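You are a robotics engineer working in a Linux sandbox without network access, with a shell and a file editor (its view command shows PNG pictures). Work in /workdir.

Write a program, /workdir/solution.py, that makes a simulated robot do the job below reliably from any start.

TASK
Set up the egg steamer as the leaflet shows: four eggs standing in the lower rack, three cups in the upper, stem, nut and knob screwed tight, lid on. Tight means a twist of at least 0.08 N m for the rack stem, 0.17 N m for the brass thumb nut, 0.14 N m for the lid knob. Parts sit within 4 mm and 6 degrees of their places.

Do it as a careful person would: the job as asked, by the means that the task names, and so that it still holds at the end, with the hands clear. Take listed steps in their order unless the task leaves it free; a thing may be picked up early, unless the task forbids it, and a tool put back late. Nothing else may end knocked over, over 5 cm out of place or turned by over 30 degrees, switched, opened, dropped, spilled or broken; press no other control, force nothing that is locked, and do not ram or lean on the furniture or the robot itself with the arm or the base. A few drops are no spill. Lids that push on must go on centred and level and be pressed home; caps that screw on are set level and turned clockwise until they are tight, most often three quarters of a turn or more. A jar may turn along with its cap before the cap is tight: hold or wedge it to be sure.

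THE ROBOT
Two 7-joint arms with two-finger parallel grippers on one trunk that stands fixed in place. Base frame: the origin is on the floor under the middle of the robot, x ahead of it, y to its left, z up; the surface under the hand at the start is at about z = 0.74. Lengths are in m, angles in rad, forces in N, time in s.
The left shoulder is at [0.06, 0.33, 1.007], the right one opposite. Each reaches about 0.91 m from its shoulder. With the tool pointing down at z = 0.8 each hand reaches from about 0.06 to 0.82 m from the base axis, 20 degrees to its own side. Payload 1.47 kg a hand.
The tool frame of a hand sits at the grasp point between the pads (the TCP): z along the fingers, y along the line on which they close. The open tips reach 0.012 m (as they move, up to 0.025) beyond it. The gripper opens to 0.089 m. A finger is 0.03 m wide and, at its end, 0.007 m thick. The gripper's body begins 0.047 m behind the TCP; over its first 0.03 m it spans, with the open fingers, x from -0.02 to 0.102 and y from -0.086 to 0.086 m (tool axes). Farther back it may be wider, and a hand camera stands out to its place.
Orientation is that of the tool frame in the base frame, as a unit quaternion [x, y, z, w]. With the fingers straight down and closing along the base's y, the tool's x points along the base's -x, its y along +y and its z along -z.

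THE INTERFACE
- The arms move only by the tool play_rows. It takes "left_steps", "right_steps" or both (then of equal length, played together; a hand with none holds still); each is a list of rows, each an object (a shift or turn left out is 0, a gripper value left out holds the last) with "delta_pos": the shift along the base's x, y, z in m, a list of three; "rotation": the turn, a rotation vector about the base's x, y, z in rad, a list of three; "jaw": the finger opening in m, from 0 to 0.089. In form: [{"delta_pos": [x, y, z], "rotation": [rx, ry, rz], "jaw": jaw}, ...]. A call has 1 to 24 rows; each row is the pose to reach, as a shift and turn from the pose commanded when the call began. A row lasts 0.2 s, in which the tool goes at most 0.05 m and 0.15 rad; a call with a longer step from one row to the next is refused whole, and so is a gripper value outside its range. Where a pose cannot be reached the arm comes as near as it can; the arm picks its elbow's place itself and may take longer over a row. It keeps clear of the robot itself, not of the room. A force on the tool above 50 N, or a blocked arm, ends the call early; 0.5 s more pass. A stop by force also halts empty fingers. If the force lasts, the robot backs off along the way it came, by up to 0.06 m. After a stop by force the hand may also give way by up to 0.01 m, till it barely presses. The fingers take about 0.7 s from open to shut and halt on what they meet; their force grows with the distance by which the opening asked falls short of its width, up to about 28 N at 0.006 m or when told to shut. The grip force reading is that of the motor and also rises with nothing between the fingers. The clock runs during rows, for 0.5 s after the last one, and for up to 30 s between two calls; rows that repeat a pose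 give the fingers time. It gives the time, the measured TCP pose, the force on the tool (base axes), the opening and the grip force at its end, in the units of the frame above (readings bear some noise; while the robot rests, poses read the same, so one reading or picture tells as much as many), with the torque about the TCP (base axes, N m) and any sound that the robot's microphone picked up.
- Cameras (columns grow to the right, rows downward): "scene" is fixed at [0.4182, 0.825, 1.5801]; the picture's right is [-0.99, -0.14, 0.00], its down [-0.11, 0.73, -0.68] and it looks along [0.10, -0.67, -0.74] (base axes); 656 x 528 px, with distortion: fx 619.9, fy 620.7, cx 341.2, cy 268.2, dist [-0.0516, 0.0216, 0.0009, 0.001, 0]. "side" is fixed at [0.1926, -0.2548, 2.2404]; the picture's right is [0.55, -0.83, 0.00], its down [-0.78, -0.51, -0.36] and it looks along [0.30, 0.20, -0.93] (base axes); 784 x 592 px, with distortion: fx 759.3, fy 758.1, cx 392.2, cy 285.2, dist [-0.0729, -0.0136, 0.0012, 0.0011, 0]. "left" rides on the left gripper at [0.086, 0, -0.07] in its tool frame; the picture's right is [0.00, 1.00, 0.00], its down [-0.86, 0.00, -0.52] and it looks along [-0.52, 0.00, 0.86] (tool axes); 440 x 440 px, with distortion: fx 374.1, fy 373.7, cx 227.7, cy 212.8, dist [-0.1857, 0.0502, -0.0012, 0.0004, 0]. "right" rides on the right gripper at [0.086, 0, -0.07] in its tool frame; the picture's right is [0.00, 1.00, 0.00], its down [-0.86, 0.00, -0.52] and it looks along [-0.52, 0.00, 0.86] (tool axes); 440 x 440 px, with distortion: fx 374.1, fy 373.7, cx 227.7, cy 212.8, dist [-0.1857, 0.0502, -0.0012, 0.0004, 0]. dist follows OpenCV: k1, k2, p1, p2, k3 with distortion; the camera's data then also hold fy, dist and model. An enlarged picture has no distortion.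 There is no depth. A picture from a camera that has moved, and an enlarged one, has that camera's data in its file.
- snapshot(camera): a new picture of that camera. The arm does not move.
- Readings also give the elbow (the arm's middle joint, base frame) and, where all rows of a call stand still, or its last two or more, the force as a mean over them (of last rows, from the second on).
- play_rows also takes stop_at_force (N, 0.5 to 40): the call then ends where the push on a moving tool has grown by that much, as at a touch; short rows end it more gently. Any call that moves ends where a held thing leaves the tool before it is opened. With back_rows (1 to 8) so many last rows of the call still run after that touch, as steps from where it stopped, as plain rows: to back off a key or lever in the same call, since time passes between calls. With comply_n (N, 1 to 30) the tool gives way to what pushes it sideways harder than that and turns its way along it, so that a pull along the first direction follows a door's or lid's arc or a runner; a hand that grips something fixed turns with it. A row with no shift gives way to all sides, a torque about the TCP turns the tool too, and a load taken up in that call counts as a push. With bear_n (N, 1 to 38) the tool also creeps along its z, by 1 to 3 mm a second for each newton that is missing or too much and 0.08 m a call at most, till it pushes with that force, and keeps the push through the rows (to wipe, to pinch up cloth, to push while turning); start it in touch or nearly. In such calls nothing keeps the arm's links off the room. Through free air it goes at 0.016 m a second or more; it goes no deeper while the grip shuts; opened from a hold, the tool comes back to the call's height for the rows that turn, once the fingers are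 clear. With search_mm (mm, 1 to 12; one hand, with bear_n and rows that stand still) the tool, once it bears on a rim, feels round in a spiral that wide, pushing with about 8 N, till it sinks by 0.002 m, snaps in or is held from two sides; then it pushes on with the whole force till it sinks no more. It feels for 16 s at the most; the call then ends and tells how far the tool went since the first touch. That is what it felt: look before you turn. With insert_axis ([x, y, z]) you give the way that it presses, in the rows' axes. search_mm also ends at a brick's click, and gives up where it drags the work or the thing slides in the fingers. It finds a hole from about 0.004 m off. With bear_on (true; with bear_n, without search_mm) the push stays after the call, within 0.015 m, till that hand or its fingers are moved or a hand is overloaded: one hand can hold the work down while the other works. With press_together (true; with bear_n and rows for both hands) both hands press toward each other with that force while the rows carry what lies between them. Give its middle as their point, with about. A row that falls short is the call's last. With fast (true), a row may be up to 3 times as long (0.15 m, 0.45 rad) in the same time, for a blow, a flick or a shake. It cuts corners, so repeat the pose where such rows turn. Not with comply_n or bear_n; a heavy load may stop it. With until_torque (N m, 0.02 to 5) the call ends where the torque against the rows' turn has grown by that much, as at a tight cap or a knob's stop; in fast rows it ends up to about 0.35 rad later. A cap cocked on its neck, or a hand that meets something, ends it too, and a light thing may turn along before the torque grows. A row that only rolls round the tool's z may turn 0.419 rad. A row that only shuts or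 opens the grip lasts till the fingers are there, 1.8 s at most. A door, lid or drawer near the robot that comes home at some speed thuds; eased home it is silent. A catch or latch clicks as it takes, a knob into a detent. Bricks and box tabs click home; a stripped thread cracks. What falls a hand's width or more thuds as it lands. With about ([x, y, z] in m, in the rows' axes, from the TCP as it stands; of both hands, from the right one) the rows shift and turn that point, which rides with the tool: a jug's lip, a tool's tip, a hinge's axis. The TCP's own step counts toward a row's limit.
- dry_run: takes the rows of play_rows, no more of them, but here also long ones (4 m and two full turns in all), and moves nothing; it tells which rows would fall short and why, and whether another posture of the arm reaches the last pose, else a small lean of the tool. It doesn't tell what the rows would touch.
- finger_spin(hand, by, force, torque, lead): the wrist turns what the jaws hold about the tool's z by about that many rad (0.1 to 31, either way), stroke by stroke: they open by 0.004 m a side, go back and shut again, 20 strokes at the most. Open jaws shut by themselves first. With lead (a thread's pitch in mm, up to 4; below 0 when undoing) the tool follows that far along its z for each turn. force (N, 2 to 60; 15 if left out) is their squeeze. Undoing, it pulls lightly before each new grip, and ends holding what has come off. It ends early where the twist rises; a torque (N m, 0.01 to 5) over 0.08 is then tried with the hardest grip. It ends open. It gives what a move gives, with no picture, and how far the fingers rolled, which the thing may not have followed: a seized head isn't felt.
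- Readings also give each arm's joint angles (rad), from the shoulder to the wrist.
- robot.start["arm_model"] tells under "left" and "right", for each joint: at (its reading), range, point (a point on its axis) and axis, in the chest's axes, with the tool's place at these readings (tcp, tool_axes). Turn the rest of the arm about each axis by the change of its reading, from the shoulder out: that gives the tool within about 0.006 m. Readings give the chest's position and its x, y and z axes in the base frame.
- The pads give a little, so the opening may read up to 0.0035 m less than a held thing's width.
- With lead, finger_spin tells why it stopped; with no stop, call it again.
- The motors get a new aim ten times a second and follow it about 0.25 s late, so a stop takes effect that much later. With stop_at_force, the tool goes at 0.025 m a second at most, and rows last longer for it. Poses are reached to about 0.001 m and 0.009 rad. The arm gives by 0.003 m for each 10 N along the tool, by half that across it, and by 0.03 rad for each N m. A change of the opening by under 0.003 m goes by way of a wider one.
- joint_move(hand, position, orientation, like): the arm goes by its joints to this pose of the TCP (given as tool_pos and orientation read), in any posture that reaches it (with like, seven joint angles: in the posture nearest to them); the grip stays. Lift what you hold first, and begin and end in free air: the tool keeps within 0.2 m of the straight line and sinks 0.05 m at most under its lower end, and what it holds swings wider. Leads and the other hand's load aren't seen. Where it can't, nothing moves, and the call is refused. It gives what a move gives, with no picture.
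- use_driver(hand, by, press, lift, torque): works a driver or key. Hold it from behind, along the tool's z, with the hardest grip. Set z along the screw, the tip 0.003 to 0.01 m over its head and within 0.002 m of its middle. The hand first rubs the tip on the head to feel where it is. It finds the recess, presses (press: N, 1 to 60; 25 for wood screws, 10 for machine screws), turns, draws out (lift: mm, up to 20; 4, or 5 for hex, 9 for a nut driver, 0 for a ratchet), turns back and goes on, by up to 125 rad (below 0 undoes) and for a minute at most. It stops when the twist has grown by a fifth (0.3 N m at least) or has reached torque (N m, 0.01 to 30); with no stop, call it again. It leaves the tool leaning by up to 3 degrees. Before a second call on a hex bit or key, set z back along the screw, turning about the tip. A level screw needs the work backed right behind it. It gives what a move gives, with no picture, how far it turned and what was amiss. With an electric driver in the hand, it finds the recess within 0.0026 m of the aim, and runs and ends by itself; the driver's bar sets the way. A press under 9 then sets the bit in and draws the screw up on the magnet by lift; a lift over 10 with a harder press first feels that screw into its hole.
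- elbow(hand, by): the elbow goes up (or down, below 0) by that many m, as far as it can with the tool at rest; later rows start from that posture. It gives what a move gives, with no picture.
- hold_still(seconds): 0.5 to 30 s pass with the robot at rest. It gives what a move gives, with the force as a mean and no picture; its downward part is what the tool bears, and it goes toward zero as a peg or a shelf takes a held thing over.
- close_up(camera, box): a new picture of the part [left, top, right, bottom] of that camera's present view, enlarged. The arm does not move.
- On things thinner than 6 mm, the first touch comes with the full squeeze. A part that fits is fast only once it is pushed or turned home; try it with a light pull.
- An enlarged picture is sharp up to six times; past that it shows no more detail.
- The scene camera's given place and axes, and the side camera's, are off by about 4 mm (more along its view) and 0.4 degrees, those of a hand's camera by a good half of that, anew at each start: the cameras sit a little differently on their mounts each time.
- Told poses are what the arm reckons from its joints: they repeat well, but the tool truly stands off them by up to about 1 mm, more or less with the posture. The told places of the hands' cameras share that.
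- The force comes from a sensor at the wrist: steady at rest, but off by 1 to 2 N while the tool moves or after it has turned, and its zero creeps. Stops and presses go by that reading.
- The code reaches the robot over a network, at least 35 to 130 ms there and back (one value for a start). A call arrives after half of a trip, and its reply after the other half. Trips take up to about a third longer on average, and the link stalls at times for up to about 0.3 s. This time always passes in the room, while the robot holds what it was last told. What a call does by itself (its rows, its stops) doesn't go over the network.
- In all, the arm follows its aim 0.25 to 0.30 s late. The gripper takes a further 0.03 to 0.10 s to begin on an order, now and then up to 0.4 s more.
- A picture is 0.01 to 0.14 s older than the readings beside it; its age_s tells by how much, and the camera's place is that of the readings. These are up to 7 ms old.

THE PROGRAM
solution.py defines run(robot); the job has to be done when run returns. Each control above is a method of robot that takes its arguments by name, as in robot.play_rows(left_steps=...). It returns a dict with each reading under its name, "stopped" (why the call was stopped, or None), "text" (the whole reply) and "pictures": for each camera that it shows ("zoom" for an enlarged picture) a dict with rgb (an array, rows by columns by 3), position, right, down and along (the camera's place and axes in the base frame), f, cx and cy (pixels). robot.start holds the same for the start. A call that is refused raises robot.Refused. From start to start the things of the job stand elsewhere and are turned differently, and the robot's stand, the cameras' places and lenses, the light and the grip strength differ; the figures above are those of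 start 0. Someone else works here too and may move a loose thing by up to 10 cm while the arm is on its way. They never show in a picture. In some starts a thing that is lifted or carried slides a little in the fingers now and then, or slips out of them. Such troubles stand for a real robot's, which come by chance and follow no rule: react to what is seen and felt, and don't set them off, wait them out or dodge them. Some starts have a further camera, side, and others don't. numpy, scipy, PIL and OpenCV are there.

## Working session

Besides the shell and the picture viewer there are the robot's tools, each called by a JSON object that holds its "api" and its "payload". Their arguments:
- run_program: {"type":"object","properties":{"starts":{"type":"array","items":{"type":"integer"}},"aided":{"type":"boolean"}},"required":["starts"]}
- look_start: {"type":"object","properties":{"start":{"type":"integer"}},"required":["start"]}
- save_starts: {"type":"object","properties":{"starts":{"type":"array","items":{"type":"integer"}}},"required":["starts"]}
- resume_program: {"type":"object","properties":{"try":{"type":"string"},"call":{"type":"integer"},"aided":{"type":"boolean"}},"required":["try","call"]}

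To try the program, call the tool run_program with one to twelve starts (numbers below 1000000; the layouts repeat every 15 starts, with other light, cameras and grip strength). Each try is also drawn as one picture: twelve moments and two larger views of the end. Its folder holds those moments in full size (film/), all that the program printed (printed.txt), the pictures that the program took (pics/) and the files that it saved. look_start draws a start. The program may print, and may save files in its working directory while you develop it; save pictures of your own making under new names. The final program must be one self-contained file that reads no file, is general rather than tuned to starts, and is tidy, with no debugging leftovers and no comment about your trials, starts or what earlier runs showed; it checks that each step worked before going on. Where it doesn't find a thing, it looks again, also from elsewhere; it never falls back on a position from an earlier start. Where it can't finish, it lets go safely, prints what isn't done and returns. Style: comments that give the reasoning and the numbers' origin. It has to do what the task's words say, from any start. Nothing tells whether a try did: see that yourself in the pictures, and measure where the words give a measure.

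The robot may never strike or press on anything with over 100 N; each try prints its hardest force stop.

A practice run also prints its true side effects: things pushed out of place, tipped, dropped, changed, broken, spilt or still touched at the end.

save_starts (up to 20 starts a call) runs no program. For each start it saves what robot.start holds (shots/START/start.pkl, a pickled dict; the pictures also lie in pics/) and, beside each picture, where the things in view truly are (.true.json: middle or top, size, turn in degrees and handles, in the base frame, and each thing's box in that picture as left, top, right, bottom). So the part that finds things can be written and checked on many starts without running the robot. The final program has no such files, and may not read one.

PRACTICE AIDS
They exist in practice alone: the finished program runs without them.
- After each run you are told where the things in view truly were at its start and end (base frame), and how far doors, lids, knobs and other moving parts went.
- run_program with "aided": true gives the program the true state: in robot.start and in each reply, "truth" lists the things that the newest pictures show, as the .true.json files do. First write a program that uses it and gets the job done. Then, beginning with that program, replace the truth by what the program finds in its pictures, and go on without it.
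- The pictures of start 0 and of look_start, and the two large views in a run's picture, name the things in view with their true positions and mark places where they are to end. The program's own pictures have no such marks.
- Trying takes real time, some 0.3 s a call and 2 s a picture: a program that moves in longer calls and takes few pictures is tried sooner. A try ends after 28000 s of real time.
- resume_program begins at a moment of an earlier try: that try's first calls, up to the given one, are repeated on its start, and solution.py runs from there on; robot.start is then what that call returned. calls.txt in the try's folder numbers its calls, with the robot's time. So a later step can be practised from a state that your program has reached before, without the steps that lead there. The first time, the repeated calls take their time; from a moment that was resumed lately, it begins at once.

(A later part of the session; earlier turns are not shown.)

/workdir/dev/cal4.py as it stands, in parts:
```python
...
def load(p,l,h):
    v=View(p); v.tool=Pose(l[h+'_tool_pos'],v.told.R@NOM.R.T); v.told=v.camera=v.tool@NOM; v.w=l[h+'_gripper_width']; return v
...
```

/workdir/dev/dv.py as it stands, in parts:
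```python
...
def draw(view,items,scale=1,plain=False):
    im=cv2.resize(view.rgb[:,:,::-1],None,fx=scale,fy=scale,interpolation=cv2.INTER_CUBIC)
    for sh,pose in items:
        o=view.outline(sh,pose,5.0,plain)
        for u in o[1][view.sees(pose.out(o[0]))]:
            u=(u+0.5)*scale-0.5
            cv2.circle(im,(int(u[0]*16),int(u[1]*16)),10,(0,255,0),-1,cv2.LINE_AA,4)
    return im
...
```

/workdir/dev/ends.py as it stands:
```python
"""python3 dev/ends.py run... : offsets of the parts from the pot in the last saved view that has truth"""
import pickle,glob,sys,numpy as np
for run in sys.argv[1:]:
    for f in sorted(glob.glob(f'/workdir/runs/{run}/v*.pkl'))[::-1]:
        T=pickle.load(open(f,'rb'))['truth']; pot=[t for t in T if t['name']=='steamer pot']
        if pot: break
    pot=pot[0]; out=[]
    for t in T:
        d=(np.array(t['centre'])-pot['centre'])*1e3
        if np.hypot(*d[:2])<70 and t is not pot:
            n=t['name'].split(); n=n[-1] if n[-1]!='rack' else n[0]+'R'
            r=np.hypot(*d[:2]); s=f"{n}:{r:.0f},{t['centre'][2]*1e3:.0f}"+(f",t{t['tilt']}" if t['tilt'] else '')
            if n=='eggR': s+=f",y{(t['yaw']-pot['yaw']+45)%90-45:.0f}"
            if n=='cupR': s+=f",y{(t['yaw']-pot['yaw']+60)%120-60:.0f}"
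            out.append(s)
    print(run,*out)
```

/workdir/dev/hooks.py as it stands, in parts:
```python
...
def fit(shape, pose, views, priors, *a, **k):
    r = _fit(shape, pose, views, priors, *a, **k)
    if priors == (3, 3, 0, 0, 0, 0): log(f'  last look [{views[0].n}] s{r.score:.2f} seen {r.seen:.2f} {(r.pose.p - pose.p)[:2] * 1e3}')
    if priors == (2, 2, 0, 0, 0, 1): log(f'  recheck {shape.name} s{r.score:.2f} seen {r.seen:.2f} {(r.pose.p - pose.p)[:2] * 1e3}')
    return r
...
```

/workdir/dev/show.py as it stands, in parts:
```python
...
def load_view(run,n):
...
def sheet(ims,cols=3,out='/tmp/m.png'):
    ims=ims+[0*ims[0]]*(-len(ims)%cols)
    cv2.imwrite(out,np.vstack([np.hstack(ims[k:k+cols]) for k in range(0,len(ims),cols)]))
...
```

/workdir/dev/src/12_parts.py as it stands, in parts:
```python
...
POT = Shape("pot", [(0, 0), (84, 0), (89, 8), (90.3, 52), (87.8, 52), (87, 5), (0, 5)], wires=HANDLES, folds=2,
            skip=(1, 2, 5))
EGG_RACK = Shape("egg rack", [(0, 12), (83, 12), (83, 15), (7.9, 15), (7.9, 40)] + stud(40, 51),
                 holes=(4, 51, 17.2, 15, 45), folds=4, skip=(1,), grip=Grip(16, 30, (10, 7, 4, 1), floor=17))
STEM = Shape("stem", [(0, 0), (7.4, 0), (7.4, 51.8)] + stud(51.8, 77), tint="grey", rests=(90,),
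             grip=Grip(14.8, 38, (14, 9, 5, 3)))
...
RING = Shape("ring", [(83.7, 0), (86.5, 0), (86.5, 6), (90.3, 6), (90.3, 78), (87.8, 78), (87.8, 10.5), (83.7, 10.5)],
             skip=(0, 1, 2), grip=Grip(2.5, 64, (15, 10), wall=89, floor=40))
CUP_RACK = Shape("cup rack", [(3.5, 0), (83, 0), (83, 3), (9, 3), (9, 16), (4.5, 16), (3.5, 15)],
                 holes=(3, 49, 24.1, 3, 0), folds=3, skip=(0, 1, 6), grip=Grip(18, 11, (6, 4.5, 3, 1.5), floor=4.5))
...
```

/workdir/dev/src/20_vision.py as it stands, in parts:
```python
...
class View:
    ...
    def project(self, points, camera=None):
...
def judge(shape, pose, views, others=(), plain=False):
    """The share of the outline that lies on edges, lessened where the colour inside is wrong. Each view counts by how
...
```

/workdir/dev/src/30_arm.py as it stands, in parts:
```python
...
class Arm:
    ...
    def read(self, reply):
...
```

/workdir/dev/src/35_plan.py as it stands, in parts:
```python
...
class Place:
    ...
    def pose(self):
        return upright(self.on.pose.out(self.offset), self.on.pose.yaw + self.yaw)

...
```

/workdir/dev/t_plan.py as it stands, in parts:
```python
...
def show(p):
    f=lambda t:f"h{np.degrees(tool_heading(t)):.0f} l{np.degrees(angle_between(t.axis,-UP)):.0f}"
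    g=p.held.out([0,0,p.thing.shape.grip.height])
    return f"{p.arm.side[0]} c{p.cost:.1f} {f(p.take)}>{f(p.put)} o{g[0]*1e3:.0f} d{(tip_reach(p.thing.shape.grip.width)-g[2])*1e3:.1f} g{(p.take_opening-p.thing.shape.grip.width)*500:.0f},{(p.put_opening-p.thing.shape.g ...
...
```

```bash
cd /workdir && for s in 22 23 32; do sed -n '/STEP 10/,+7p' runs/022_start$s/dev.log | cut -c1-150; done; grep -h "examine.*stem" runs/02[02]_start*/dev.log | awk '{print $(NF>0?1:1)}' >/dev/null; for f in runs/02[02]_start*/dev.log; do sed -n '/STEP 10/,/STEP 11/p' $f | grep "examine.*stem" | head -1 | cut -c1-120; done
```

```text
[242 474s] STEP 10 bring cup rack
[251 496s]   follow_pot at [619.6  29.3 766. ] tilt 0.0/0 ERR [-0.4 -0.7  0. ] dyaw -0.3
[251 496s] SETBACK the stem isn't where it was
[259 513s]   follow_pot at [619.6  29.3 766. ] tilt 0.0/0 ERR [-0.4 -0.7  0. ] dyaw -0.3
[259 513s] SETBACK the stem isn't where it was
[267 530s]   follow_pot at [619.6  29.3 766. ] tilt 0.0/0 ERR [-0.4 -0.7  0. ] dyaw -0.3
[267 530s] SETBACK the stem isn't where it was
[275 548s]   follow_pot at [619.6  29.3 766. ] tilt 0.0/0 ERR [-0.4 -0.7  0. ] dyaw -0.3
[241 465s] STEP 10 bring cup rack
[250 487s]   follow_pot at [649.   30.6 766. ] tilt 0.0/0 ERR [-1.   0.6  0. ] dyaw -0.1
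[250 487s] SETBACK the stem isn't where it was
[258 505s]   follow_pot at [649.   30.6 766. ] tilt 0.0/0 ERR [-1.   0.6  0. ] dyaw -0.1
[258 505s] SETBACK the stem isn't where it was
[266 523s]   follow_pot at [649.   30.6 766. ] tilt 0.0/0 ERR [-1.   0.6  0. ] dyaw -0.1
[266 523s] SETBACK the stem isn't where it was
[274 541s]   follow_pot at [649.   30.6 766. ] tilt 0.0/0 ERR [-1.   0.6  0. ] dyaw -0.1
[236 470s] STEP 10 bring cup rack
[239 480s]   examine [58] stem s0.57 at [629.6 -27.5 823.7] tilt 0.0/0 ERR [ 0.6  0.5 -0.3]
[242 484s]   examine [59] cup rack s0.82 at [724.  193.5 752. ] tilt 0.0/0 ERR [0.  1.5 0. ] dyaw 0.2
[242 484s]   plan l c0.8 h-30 l0 > h-28 l0 off0 d6.0 gaps10,10 to [629.6 -27.5 837. ]
[244 486s]   last look [60] s0.68 seen 0.83 [-0.3 -0.2]
[246 489s]   took w17.7 f27 off[ 0.1 -0.5  0.7]
[249 494s]   hold [61] moved [-0.1  0.5 -0. ] turned [ 0.3  0.2 -0. ] at [629.4 -27.3 904.3] tilt 0.7/1 ERR [0.4 0.7 0.3] dyaw 0.4
[249 494s]   recheck stem s0.00 seen 0.00 [0. 0.]
[241 513s]   examine [64, 65] stem s0.45 at [648.5  29.8 823.7] tilt 0.0/0 ERR [-0.5 -0.2 -0.3]
[256 488s]   examine [53] stem s0.60 at [648.3 -71.2 823.2] tilt 0.0/0 ERR [-0.7 -0.2 -0.8]
[236 480s]   examine [58, 59] stem s0.53 at [618.1 -30.8 823.4] tilt 0.0/0 ERR [ 0.1 -0.8 -0.6]
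[224 474s]   examine [57, 58] stem s0.54 at [648.7 -18.7 823. ] tilt 0.0/0 ERR [-0.3  1.3 -1. ]
[216 449s]   examine [57] stem s0.63 at [657.5 -60.8 823.7] tilt 0.0/0 ERR [-0.5  0.2 -0.3]
[253 504s]   examine [62, 63] stem s0.47 at [634.8 -66.7 823.1] tilt 0.0/0 ERR [ 0.8  1.3 -0.9]
[258 513s]   examine [57] stem s0.62 at [649.7 -20.1 822.4] tilt 0.0/0 ERR [-0.3 -0.1 -1.6]
[257 537s]   examine [57, 58] stem s0.43 at [641.4  26.8 822.9] tilt 0.0/0 ERR [-0.6 -0.2 -1.1]
[240 494s]   examine [57, 58] stem s0.42 at [649.4  29.8 824.2] tilt 0.0/0 ERR [ 0.4 -0.2  0.2]
[250 517s]   examine [59, 60] stem s0.44 at [643.1  31.6 824. ] tilt 0.0/0 ERR [ 0.1  0.6 -0. ]
[276 562s]   examine [67] stem s0.61 at [648.3  31.  823.6] tilt 0.0/0 ERR [ 0.3  0.  -0.4]
[239 480s]   examine [58] stem s0.57 at [629.6 -27.5 823.7] tilt 0.0/0 ERR [ 0.6  0.5 -0.3]
```

```bash
cd /workdir && sed -n '/STEP 10/,+22p' runs/022_start32/dev.log | tail -15| cut -c1-150; for s in 22 23; do python3 - <<E
import glob,pickle
print([ (f[-7:-4],pickle.load(open(f,'rb'))['call']) for f in sorted(glob.glob('runs/022_start$s/v0[56]*.pkl'))][2:14])
E
done
```

```text
[249 494s]   on stem at [629.6 -27.5 823.7] tilt 0.0/0 ERR [ 0.6  0.5 -0.3]
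[251 501s]   lower -> 0.1 xy [ 0.  -0.4] F [ 1.1 -0.5  1.9]
[255 505s]   examine [62] cup rack s0.78 at [629.7 -27.6 845. ] tilt 0.1/0 ERR [0.7 1.4 0. ] dyaw 0.4
[255 505s]   recheck stem s0.16 seen 0.26 [-0.1  0.7]
[255 505s]   sits 0.74 off [ 0.1 -0.1 -0.3] yaw 4.4 at [629.7 -27.6 844.7] tilt 0.1/0 ERR [ 0.7  1.4 -0.3] dyaw 0.4
[264 528s]   follow_pot at [628.7 -27.9 766. ] tilt 0.0/0 ERR [-0.3  0.1 -0. ] dyaw -0.2
[264 528s] SETBACK the stem isn't where it was
[272 546s]   follow_pot at [628.7 -27.9 766. ] tilt 0.0/0 ERR [-0.3  0.1 -0. ] dyaw -0.2
[272 546s] SETBACK the stem isn't where it was
[280 565s]   follow_pot at [628.7 -27.9 766. ] tilt 0.0/0 ERR [-0.3  0.1 -0. ] dyaw -0.2
[280 565s] SETBACK the stem isn't where it was
[288 583s]   follow_pot at [628.7 -27.9 766. ] tilt 0.0/0 ERR [-0.3  0.1 -0. ] dyaw -0.2
[288 583s] SETBACK the stem isn't where it was
[296 602s]   follow_pot at [628.7 -27.9 766. ] tilt 0.0/0 ERR [-0.3  0.1 -0. ] dyaw -0.2
[296 602s] SETBACK the stem isn't where it was
[('052', 236), ('053', 242), ('054', 245), ('055', 247), ('056', 249), ('057', 251), ('058', 253), ('059', 255), ('060', 257), ('061', 259), ('062', 261), ('063', 263)]
[('052', 221), ('053', 226), ('054', 228), ('055', 230), ('056', 235), ('057', 241), ('058', 244), ('059', 246), ('060', 248), ('061', 250), ('062', 252), ('063', 254)]
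```

```bash
cd /workdir && cat > /tmp/a.py <<'E'
__name__='x'
exec(open('/workdir/dev/show.py').read())
ims=[]
for run,n in (('022_start22',54),('022_start22',55),('022_start23',58),('022_start23',59),('022_start32',58),('022_start32',63)):
    v=load_view(run,n); st=[t for t in v.things if t.shape is STEM][0]; c=v.project(st.middle).astype(int)
    im=draw(v,[(STEM,st.pose)] if n in (54,58) and run!='022_start32' else [],2); c=np.clip(c*2,200,680)
    ims.append(im[c[1]-200:c[1]+200,c[0]-200:c[0]+200]); 
    o=[t for t in v.things if t is not st]; print(run,n,round(judge(STEM,st.pose,[v],o).score,2), round(fit(STEM,st.pose,[v],(2,2,0,0,0,0),o).score,2),[ (t.shape.name,round(fit(t.shape,t.pose,[v],(2,2,0,0,0,1),[x for x in v.things if x is not t]).score,2)) for t in v.things if t.shape in (RING,EGG_RACK)])
sheet(ims)
E
python3 /tmp/a.py
```

```text
022_start22 54 0.11 0.38 [('egg rack', np.float64(0.68)), ('ring', np.float64(0.64))]
022_start22 55 0.21 0.47 [('egg rack', np.float64(0.67)), ('ring', np.float64(0.62))]
022_start23 58 0.13 0.36 [('egg rack', np.float64(0.67)), ('ring', np.float64(0.62))]
022_start23 59 0.2 0.38 [('egg rack', np.float64(0.65)), ('ring', np.float64(0.62))]
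022_start32 58 0.43 0.57 [('egg rack', np.float64(0.7)), ('ring', np.float64(0.42))]
022_start32 63 0.16 0.32 [('egg rack', 0.0), ('ring', np.float64(0.46))]
```

View /tmp/m.png

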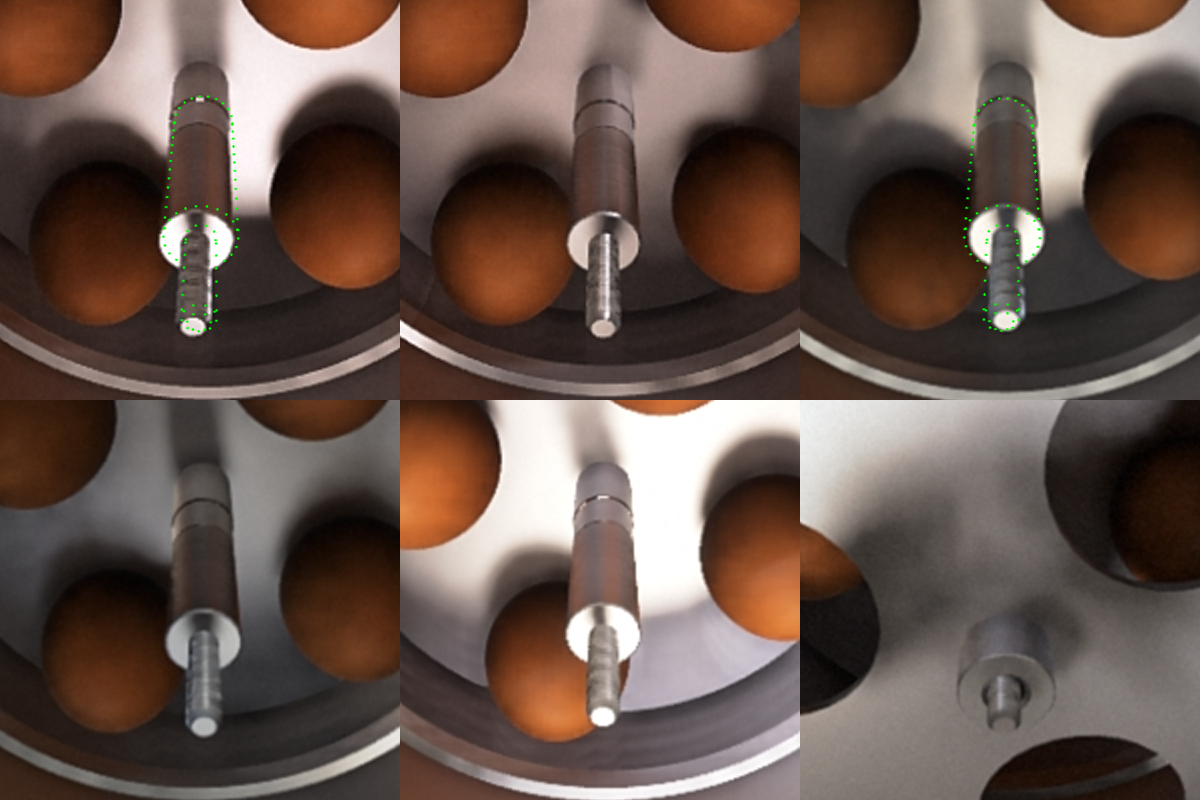

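```bash
cd /workdir
cat > /tmp/a.py <<'E'
__name__='x'
exec(open('/workdir/dev/show.py').read())
ims=[]
for run,n in (('022_start25',24),('022_start25',25),('022_start29',23)):
    v=load_view(run,n); ims.append(v.rgb[:,:,::-1].copy()); print([ (t['centre'],t['tilt'],t['yaw']) for t in v.d['truth'] if 'stem' in t['name']], v.camera.p)
sheet(ims)
for n in (57,58,61,62):
    v=load_view('022_start32',n); print(n,[(t.shape.name,round(np.degrees(t.pose.yaw),1)) for t in v.things if t.shape in (STEM,EGG_RACK,POT,CUP_RACK)],[(t['name'],t['yaw']) for t in v.d['truth'] if 'rack' in t['name'] or 'pot' in t['name']])
E
python3 /tmp/a.py
```

```text
[([0.745, -0.353, 0.752], 90, -150.0)] [ 0.74 -0.26  1.22]
[([0.745, -0.353, 0.752], 90, -150.0)] [ 0.74 -0.26  1.22]
[([0.667, -0.023, 0.782], 0, -72.0)] [ 0.66 -0.03  1.18]
57 [('cup rack', np.float64(0.2)), ('pot', np.float64(-0.2)), ('egg rack', np.float64(-1.0)), ('stem', np.float64(-0.9))] [('steamer pot', -90.0), ('egg rack', -91.0), ('cup rack', -90.0), ('rack stem', -61.0)]
58 [('cup rack', np.float64(0.2)), ('pot', np.float64(-0.2)), ('egg rack', np.float64(-1.0)), ('stem', np.float64(-0.9))] [('steamer pot', -90.0), ('egg rack', -91.0), ('cup rack', -90.0), ('rack stem', -61.0)]
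61 [('pot', np.float64(-0.2)), ('egg rack', np.float64(-1.0)), ('stem', np.float64(-0.9))] [('steamer pot', -90.0), ('egg rack', -91.0), ('cup rack', -88.0), ('rack stem', -61.0)]
62 [('pot', np.float64(-0.2)), ('egg rack', np.float64(-1.0)), ('stem', np.float64(-0.9)), ('cup rack', np.float64(2.0))] [('steamer pot', -90.0), ('egg rack', -91.0), ('cup rack', -84.0), ('rack stem', -61.0)]
```

View /tmp/m.png

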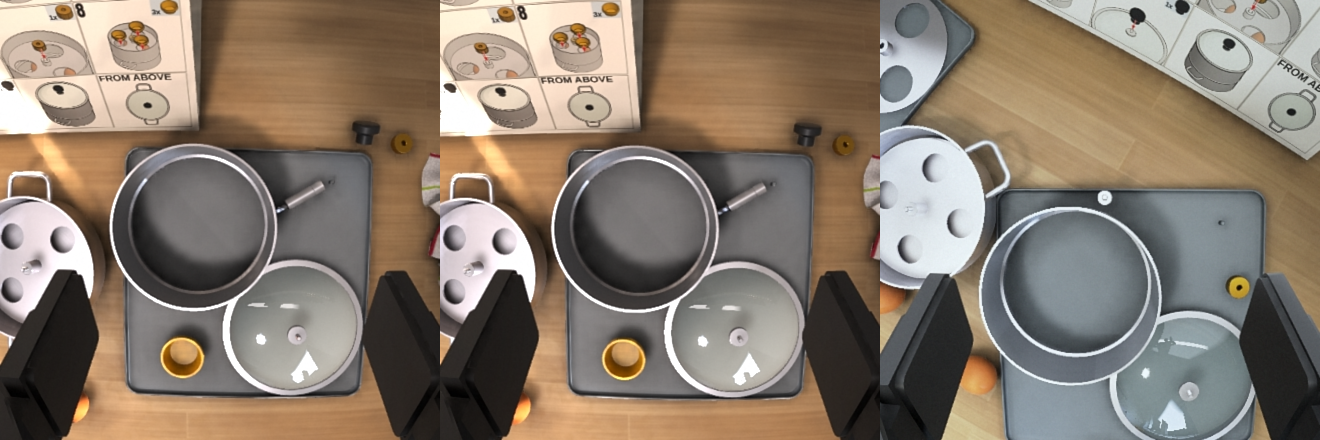

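```bash
cd /workdir && awk '/^\[225/{p=1} /STEP 9/{p=0} p' runs/022_start30/dev.log | cut -c1-140 | tail -22; awk '/^\[433/{p=1} /^\[470/{p=0} p' runs/022_start30/dev.log | cut -c1-140 | head -22; for s in 24 26 27 28 30; do echo == $s; grep -E "tighten|straighten" runs/022_start$s/dev.log | sed 's/^\[[0-9]* [0-9]*s\] *//' | cut -c1-90; done; python3 dev/ends.py 022_start{24,26,27,28,30} | sed 's/ egg:[0-9,t]*//g; s/ cup:[0-9,t]*//g'
```

```text
[225 467s]   hold [53] moved [0.2 0.1 0.2] turned [ 0.8 -0.2  0. ] at [680.4  -8.3 856.4] tilt 0.8/3 ERR [-0.6 -0.3 -0.6]
[225 467s]   recheck egg rack s0.38 seen 0.31 [-0.2 -0.5]
[225 467s]   on egg rack at [647.7  31.4 770.5] tilt 0.1/0 ERR [-0.3  0.4  0.5] dyaw -7.7
[227 472s]   lower -> 4.5 xy [0.5 0.2] F [ 1.  -0.3  0.6]
[227 472s] SETBACK the egg doesn't go down
[227 472s]   set_down w42.8
[230 478s]   hold [54] moved [-0. -0. -0.] turned [ 0.6 -0.2  0. ] at [460.6  -0.4 802.5] tilt 0.7/2 ERR [-0.4 -0.4 -0.5]
[232 482s]   lower -> -1.0 xy [ 0.4 -0.1] F [0.  0.4 0.5]
[236 489s]   examine [55] egg rack s0.68 at [647.6  30.9 770.2] tilt 0.2/0 ERR [-0.4 -0.1  0.2] dyaw -0.2
[240 496s]   examine [56, 57] egg s0.74 at [459.1  -0.1 767.7] tilt 0.8/1 ERR [ 0.1 -0.1  0.7]
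[240 496s]   plan r c2.9 h9 l1 > h-29 l0 off0 d11.0 gaps10,6 to [684.9  -4.  750.3]
[242 500s]   last look [58] s0.66 seen 1.00 [0.1 0.2]
[244 505s]   took w43.1 f12 off[-0.3 -0.2  0.6]
[247 508s]   hold [59] moved [0.2 0.1 0.2] turned [-0.3 -0.1 -0. ] at [685.6  -3.7 863.5] tilt 0.5/1 ERR [0.6 0.3 1.5]
[247 508s]   recheck egg rack s0.47 seen 0.29 [-0.1  0.6]
[247 508s]   on egg rack at [647.5  31.5 770.2] tilt 0.2/0 ERR [-0.5  0.5  0.2] dyaw -0.2
[249 515s]   lower -> -0.4 xy [-0.1 -0.5] F [ 0.8 -0.1  0.7]
[255 524s]   examine [60, 61] egg s0.90 at [685.2  -4.4 777.7] tilt 3.0/3 ERR [-0.8 -0.4 -0.3]
[255 524s]   sits 0.50 off [ 0.4 -0.9 -0.7] yaw -0.0 at [685.2  -4.4 777.7] tilt 3.0/3 ERR [-0.8 -0.4 -0.3]
[433 875s]   examine [85] cup s0.75 at [622.3  71.6 836.6] tilt 0.2/0 ERR [ 0.3  0.6 -0.4]
[433 875s]   sits 0.08 off [-0.2  0.2 -0. ] yaw -0.0 at [622.3  71.6 836.6] tilt 0.2/0 ERR [ 0.3  0.6 -0.4]
[433 875s] STEP 15 bring cup
[435 878s]   examine [86] cup s0.66 at [740.1 395.3 756.3] tilt 0.0/0 ERR [0.1 0.3 0.3]
[435 878s]   plan l c1.4 h0 l0 > h-117 l0 off0 d4.0 gaps10,10 to [626.9 -13.3 824.2]
[437 880s]   last look [87] s0.70 seen 1.00 [-0.4 -0.2]
[439 884s]   took w52.4 f29 off[-0.2  0.3 -0.9]
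[442 889s] SETBACK the cup isn't in the hand as it should be
[442 889s]   set_down w52.1
[444 893s]   hold [89] moved [-4.1  0.1 -2.5] turned [-0.  -6.7 -0. ] at [456.6 -17.5 790.1] tilt 6.9/0 ERR [-3.4  3.5 -4.9]
[446 898s]   lower -> -3.1 xy [-0.5 -0.2] F [-0.4  0.   0.1]
[451 911s]   examine [90] cup rack s0.82 at [648.5  29.9 844.8] tilt 0.2/0 ERR [-0.5 -0.1 -0.2] dyaw -0.2
[453 914s]   examine [91] cup s0.78 at [462.4 -24.5 752.3] tilt 0.1/0 ERR [-0.6 -0.5  0.3]
[453 914s]   plan r c0.8 h52 l0 > h68 l0 off-0 d4.0 gaps10,10 to [626.1 -13.7 824.2]
[455 916s]   last look [92] s0.77 seen 1.00 [ 0.2 -0.3]
[457 919s]   took w52.9 f28 off[-0.5 -0.  -0.3]
[460 923s]   hold [93] moved [-0.1 -0.4 -0.1] turned [ 0.3 -0.4  0. ] at [626.6 -13.7 896.1] tilt 1.0/1 ERR [-0.4 -0.7  0.1]
[460 923s]   recheck cup rack s0.70 seen 0.28 [ 0.3 -0.3]
[460 923s]   on cup rack at [648.7  29.5 844.8] tilt 0.2/0 ERR [-0.3 -0.5 -0.2] dyaw -0.2
[462 929s]   lower -> -0.1 xy [0.1 0.5] F [-0.2 -0.1  0.6]
[466 932s]   examine [94] cup s0.81 at [626.1 -13.7 836.5] tilt 0.4/0 ERR [-0.9 -0.7 -0.5]
[466 932s]   sits 0.11 off [-0.3  0.3 -0. ] yaw -0.0 at [626.1 -13.7 836.5] tilt 0.4/0 ERR [-0.9 -0.7 -0.5]
== 24
tighten 7N -> 0.13 0 0 1 14 14 13 8 11 9 10 3 1
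tighten 10N -> 0.18 1 0 4 19 17 14 14 13 10 9 1 1
straighten
tighten 10N -> 0.23 2 3 6 12 13 14 14 21 19 23 25 22 22 20 18 16 13 -1 2
tighten 12N -> 0.25 1 1 0 20 21 24 25 26 3 1
== 26
tighten 7N -> 0.12 -2 -1 0 11 1 10 -2 7 5 7 -2 -1
tighten 10N -> 0.17 1 -1 -2 11 15 14 13 12 9 10 8 -1 -2
tighten 10N -> 0.25 1 2 -3 0 -6 4 10 10 12 10 12 15 17 17 20 22 24 26 1 1
straighten
tighten 12N -> 0.25 -2 -2 -3 17 20 22 23 -3 -2
== 27
tighten 7N -> 0.16 1 0 0 14 15 14 15 11 16 15 14 9 11 1 6 -1 0
tighten 10N -> 0.10 1 1 1 10 9 10 10 8 7 4 -3 0
tighten 13N -> 0.18 0 1 6 15 17 17 19 19 18 16 10 12 10 1 1
tighten 8N -> 0.25 0 -1 1 23 26 12 1
straighten
tighten 12N -> 0.25 -1 0 -2 22 25 3 0
== 28
tighten 7N -> 0.20 0 0 -3 8 8 11 16 19 13 19 21 20 17 16 11 14 4 2 1
tighten 10N -> 0.22 -1 -1 5 13 19 17 19 20 22 19 18 16 14 12 9 0 0
tighten 13N -> 0.26 -1 0 -7 -1 -6 6 14 17 28 0 2
straighten
tighten 12N -> 0.24 1 2 -1 16 22 24 26 6 2
== 30
tighten 7N -> 0.19 0 -3 -1 14 12 18 17 13 12 12 10 7 -1 -1
tighten 10N -> 0.25 -2 -5 -5 7 9 11 13 13 16 17 17 19 22 24 2 -1
tighten 12N -> 0.25 0 0 -1 17 19 24 23 24 25 0 0
022_start24 eggR:1,770,y0 ring:1,825 cupR:1,845,y2 lid:1,879 stem:1,824 nut:1,860 knob:1,902
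022_start26 eggR:1,770,y-3 ring:1,825 cupR:1,845,y0 lid:1,879 stem:1,824 nut:1,860 knob:1,902
022_start27 eggR:2,770,y-3 ring:1,825 cupR:1,845,y0 lid:2,879 stem:2,824 nut:2,860 knob:2,902
022_start28 eggR:0,770,y-3 ring:2,825 cupR:1,845,y0 lid:2,879 stem:0,824 nut:0,860 knob:2,902
022_start30 eggR:1,770,y0 ring:1,825 cupR:1,845,y3 lid:2,879 stem:1,824 nut:1,860 knob:2,902
```

```bash
cd /workdir; ls; wc -l dev/src/*.py
```

```text
dev
pics
runs
shots
solution.py
start0
  107 dev/src/00_head.py
  148 dev/src/10_shapes.py
   54 dev/src/12_parts.py
  287 dev/src/20_vision.py
  204 dev/src/25_scene.py
  199 dev/src/30_arm.py
  146 dev/src/35_plan.py
  500 dev/src/40_job.py
 1645 total
```

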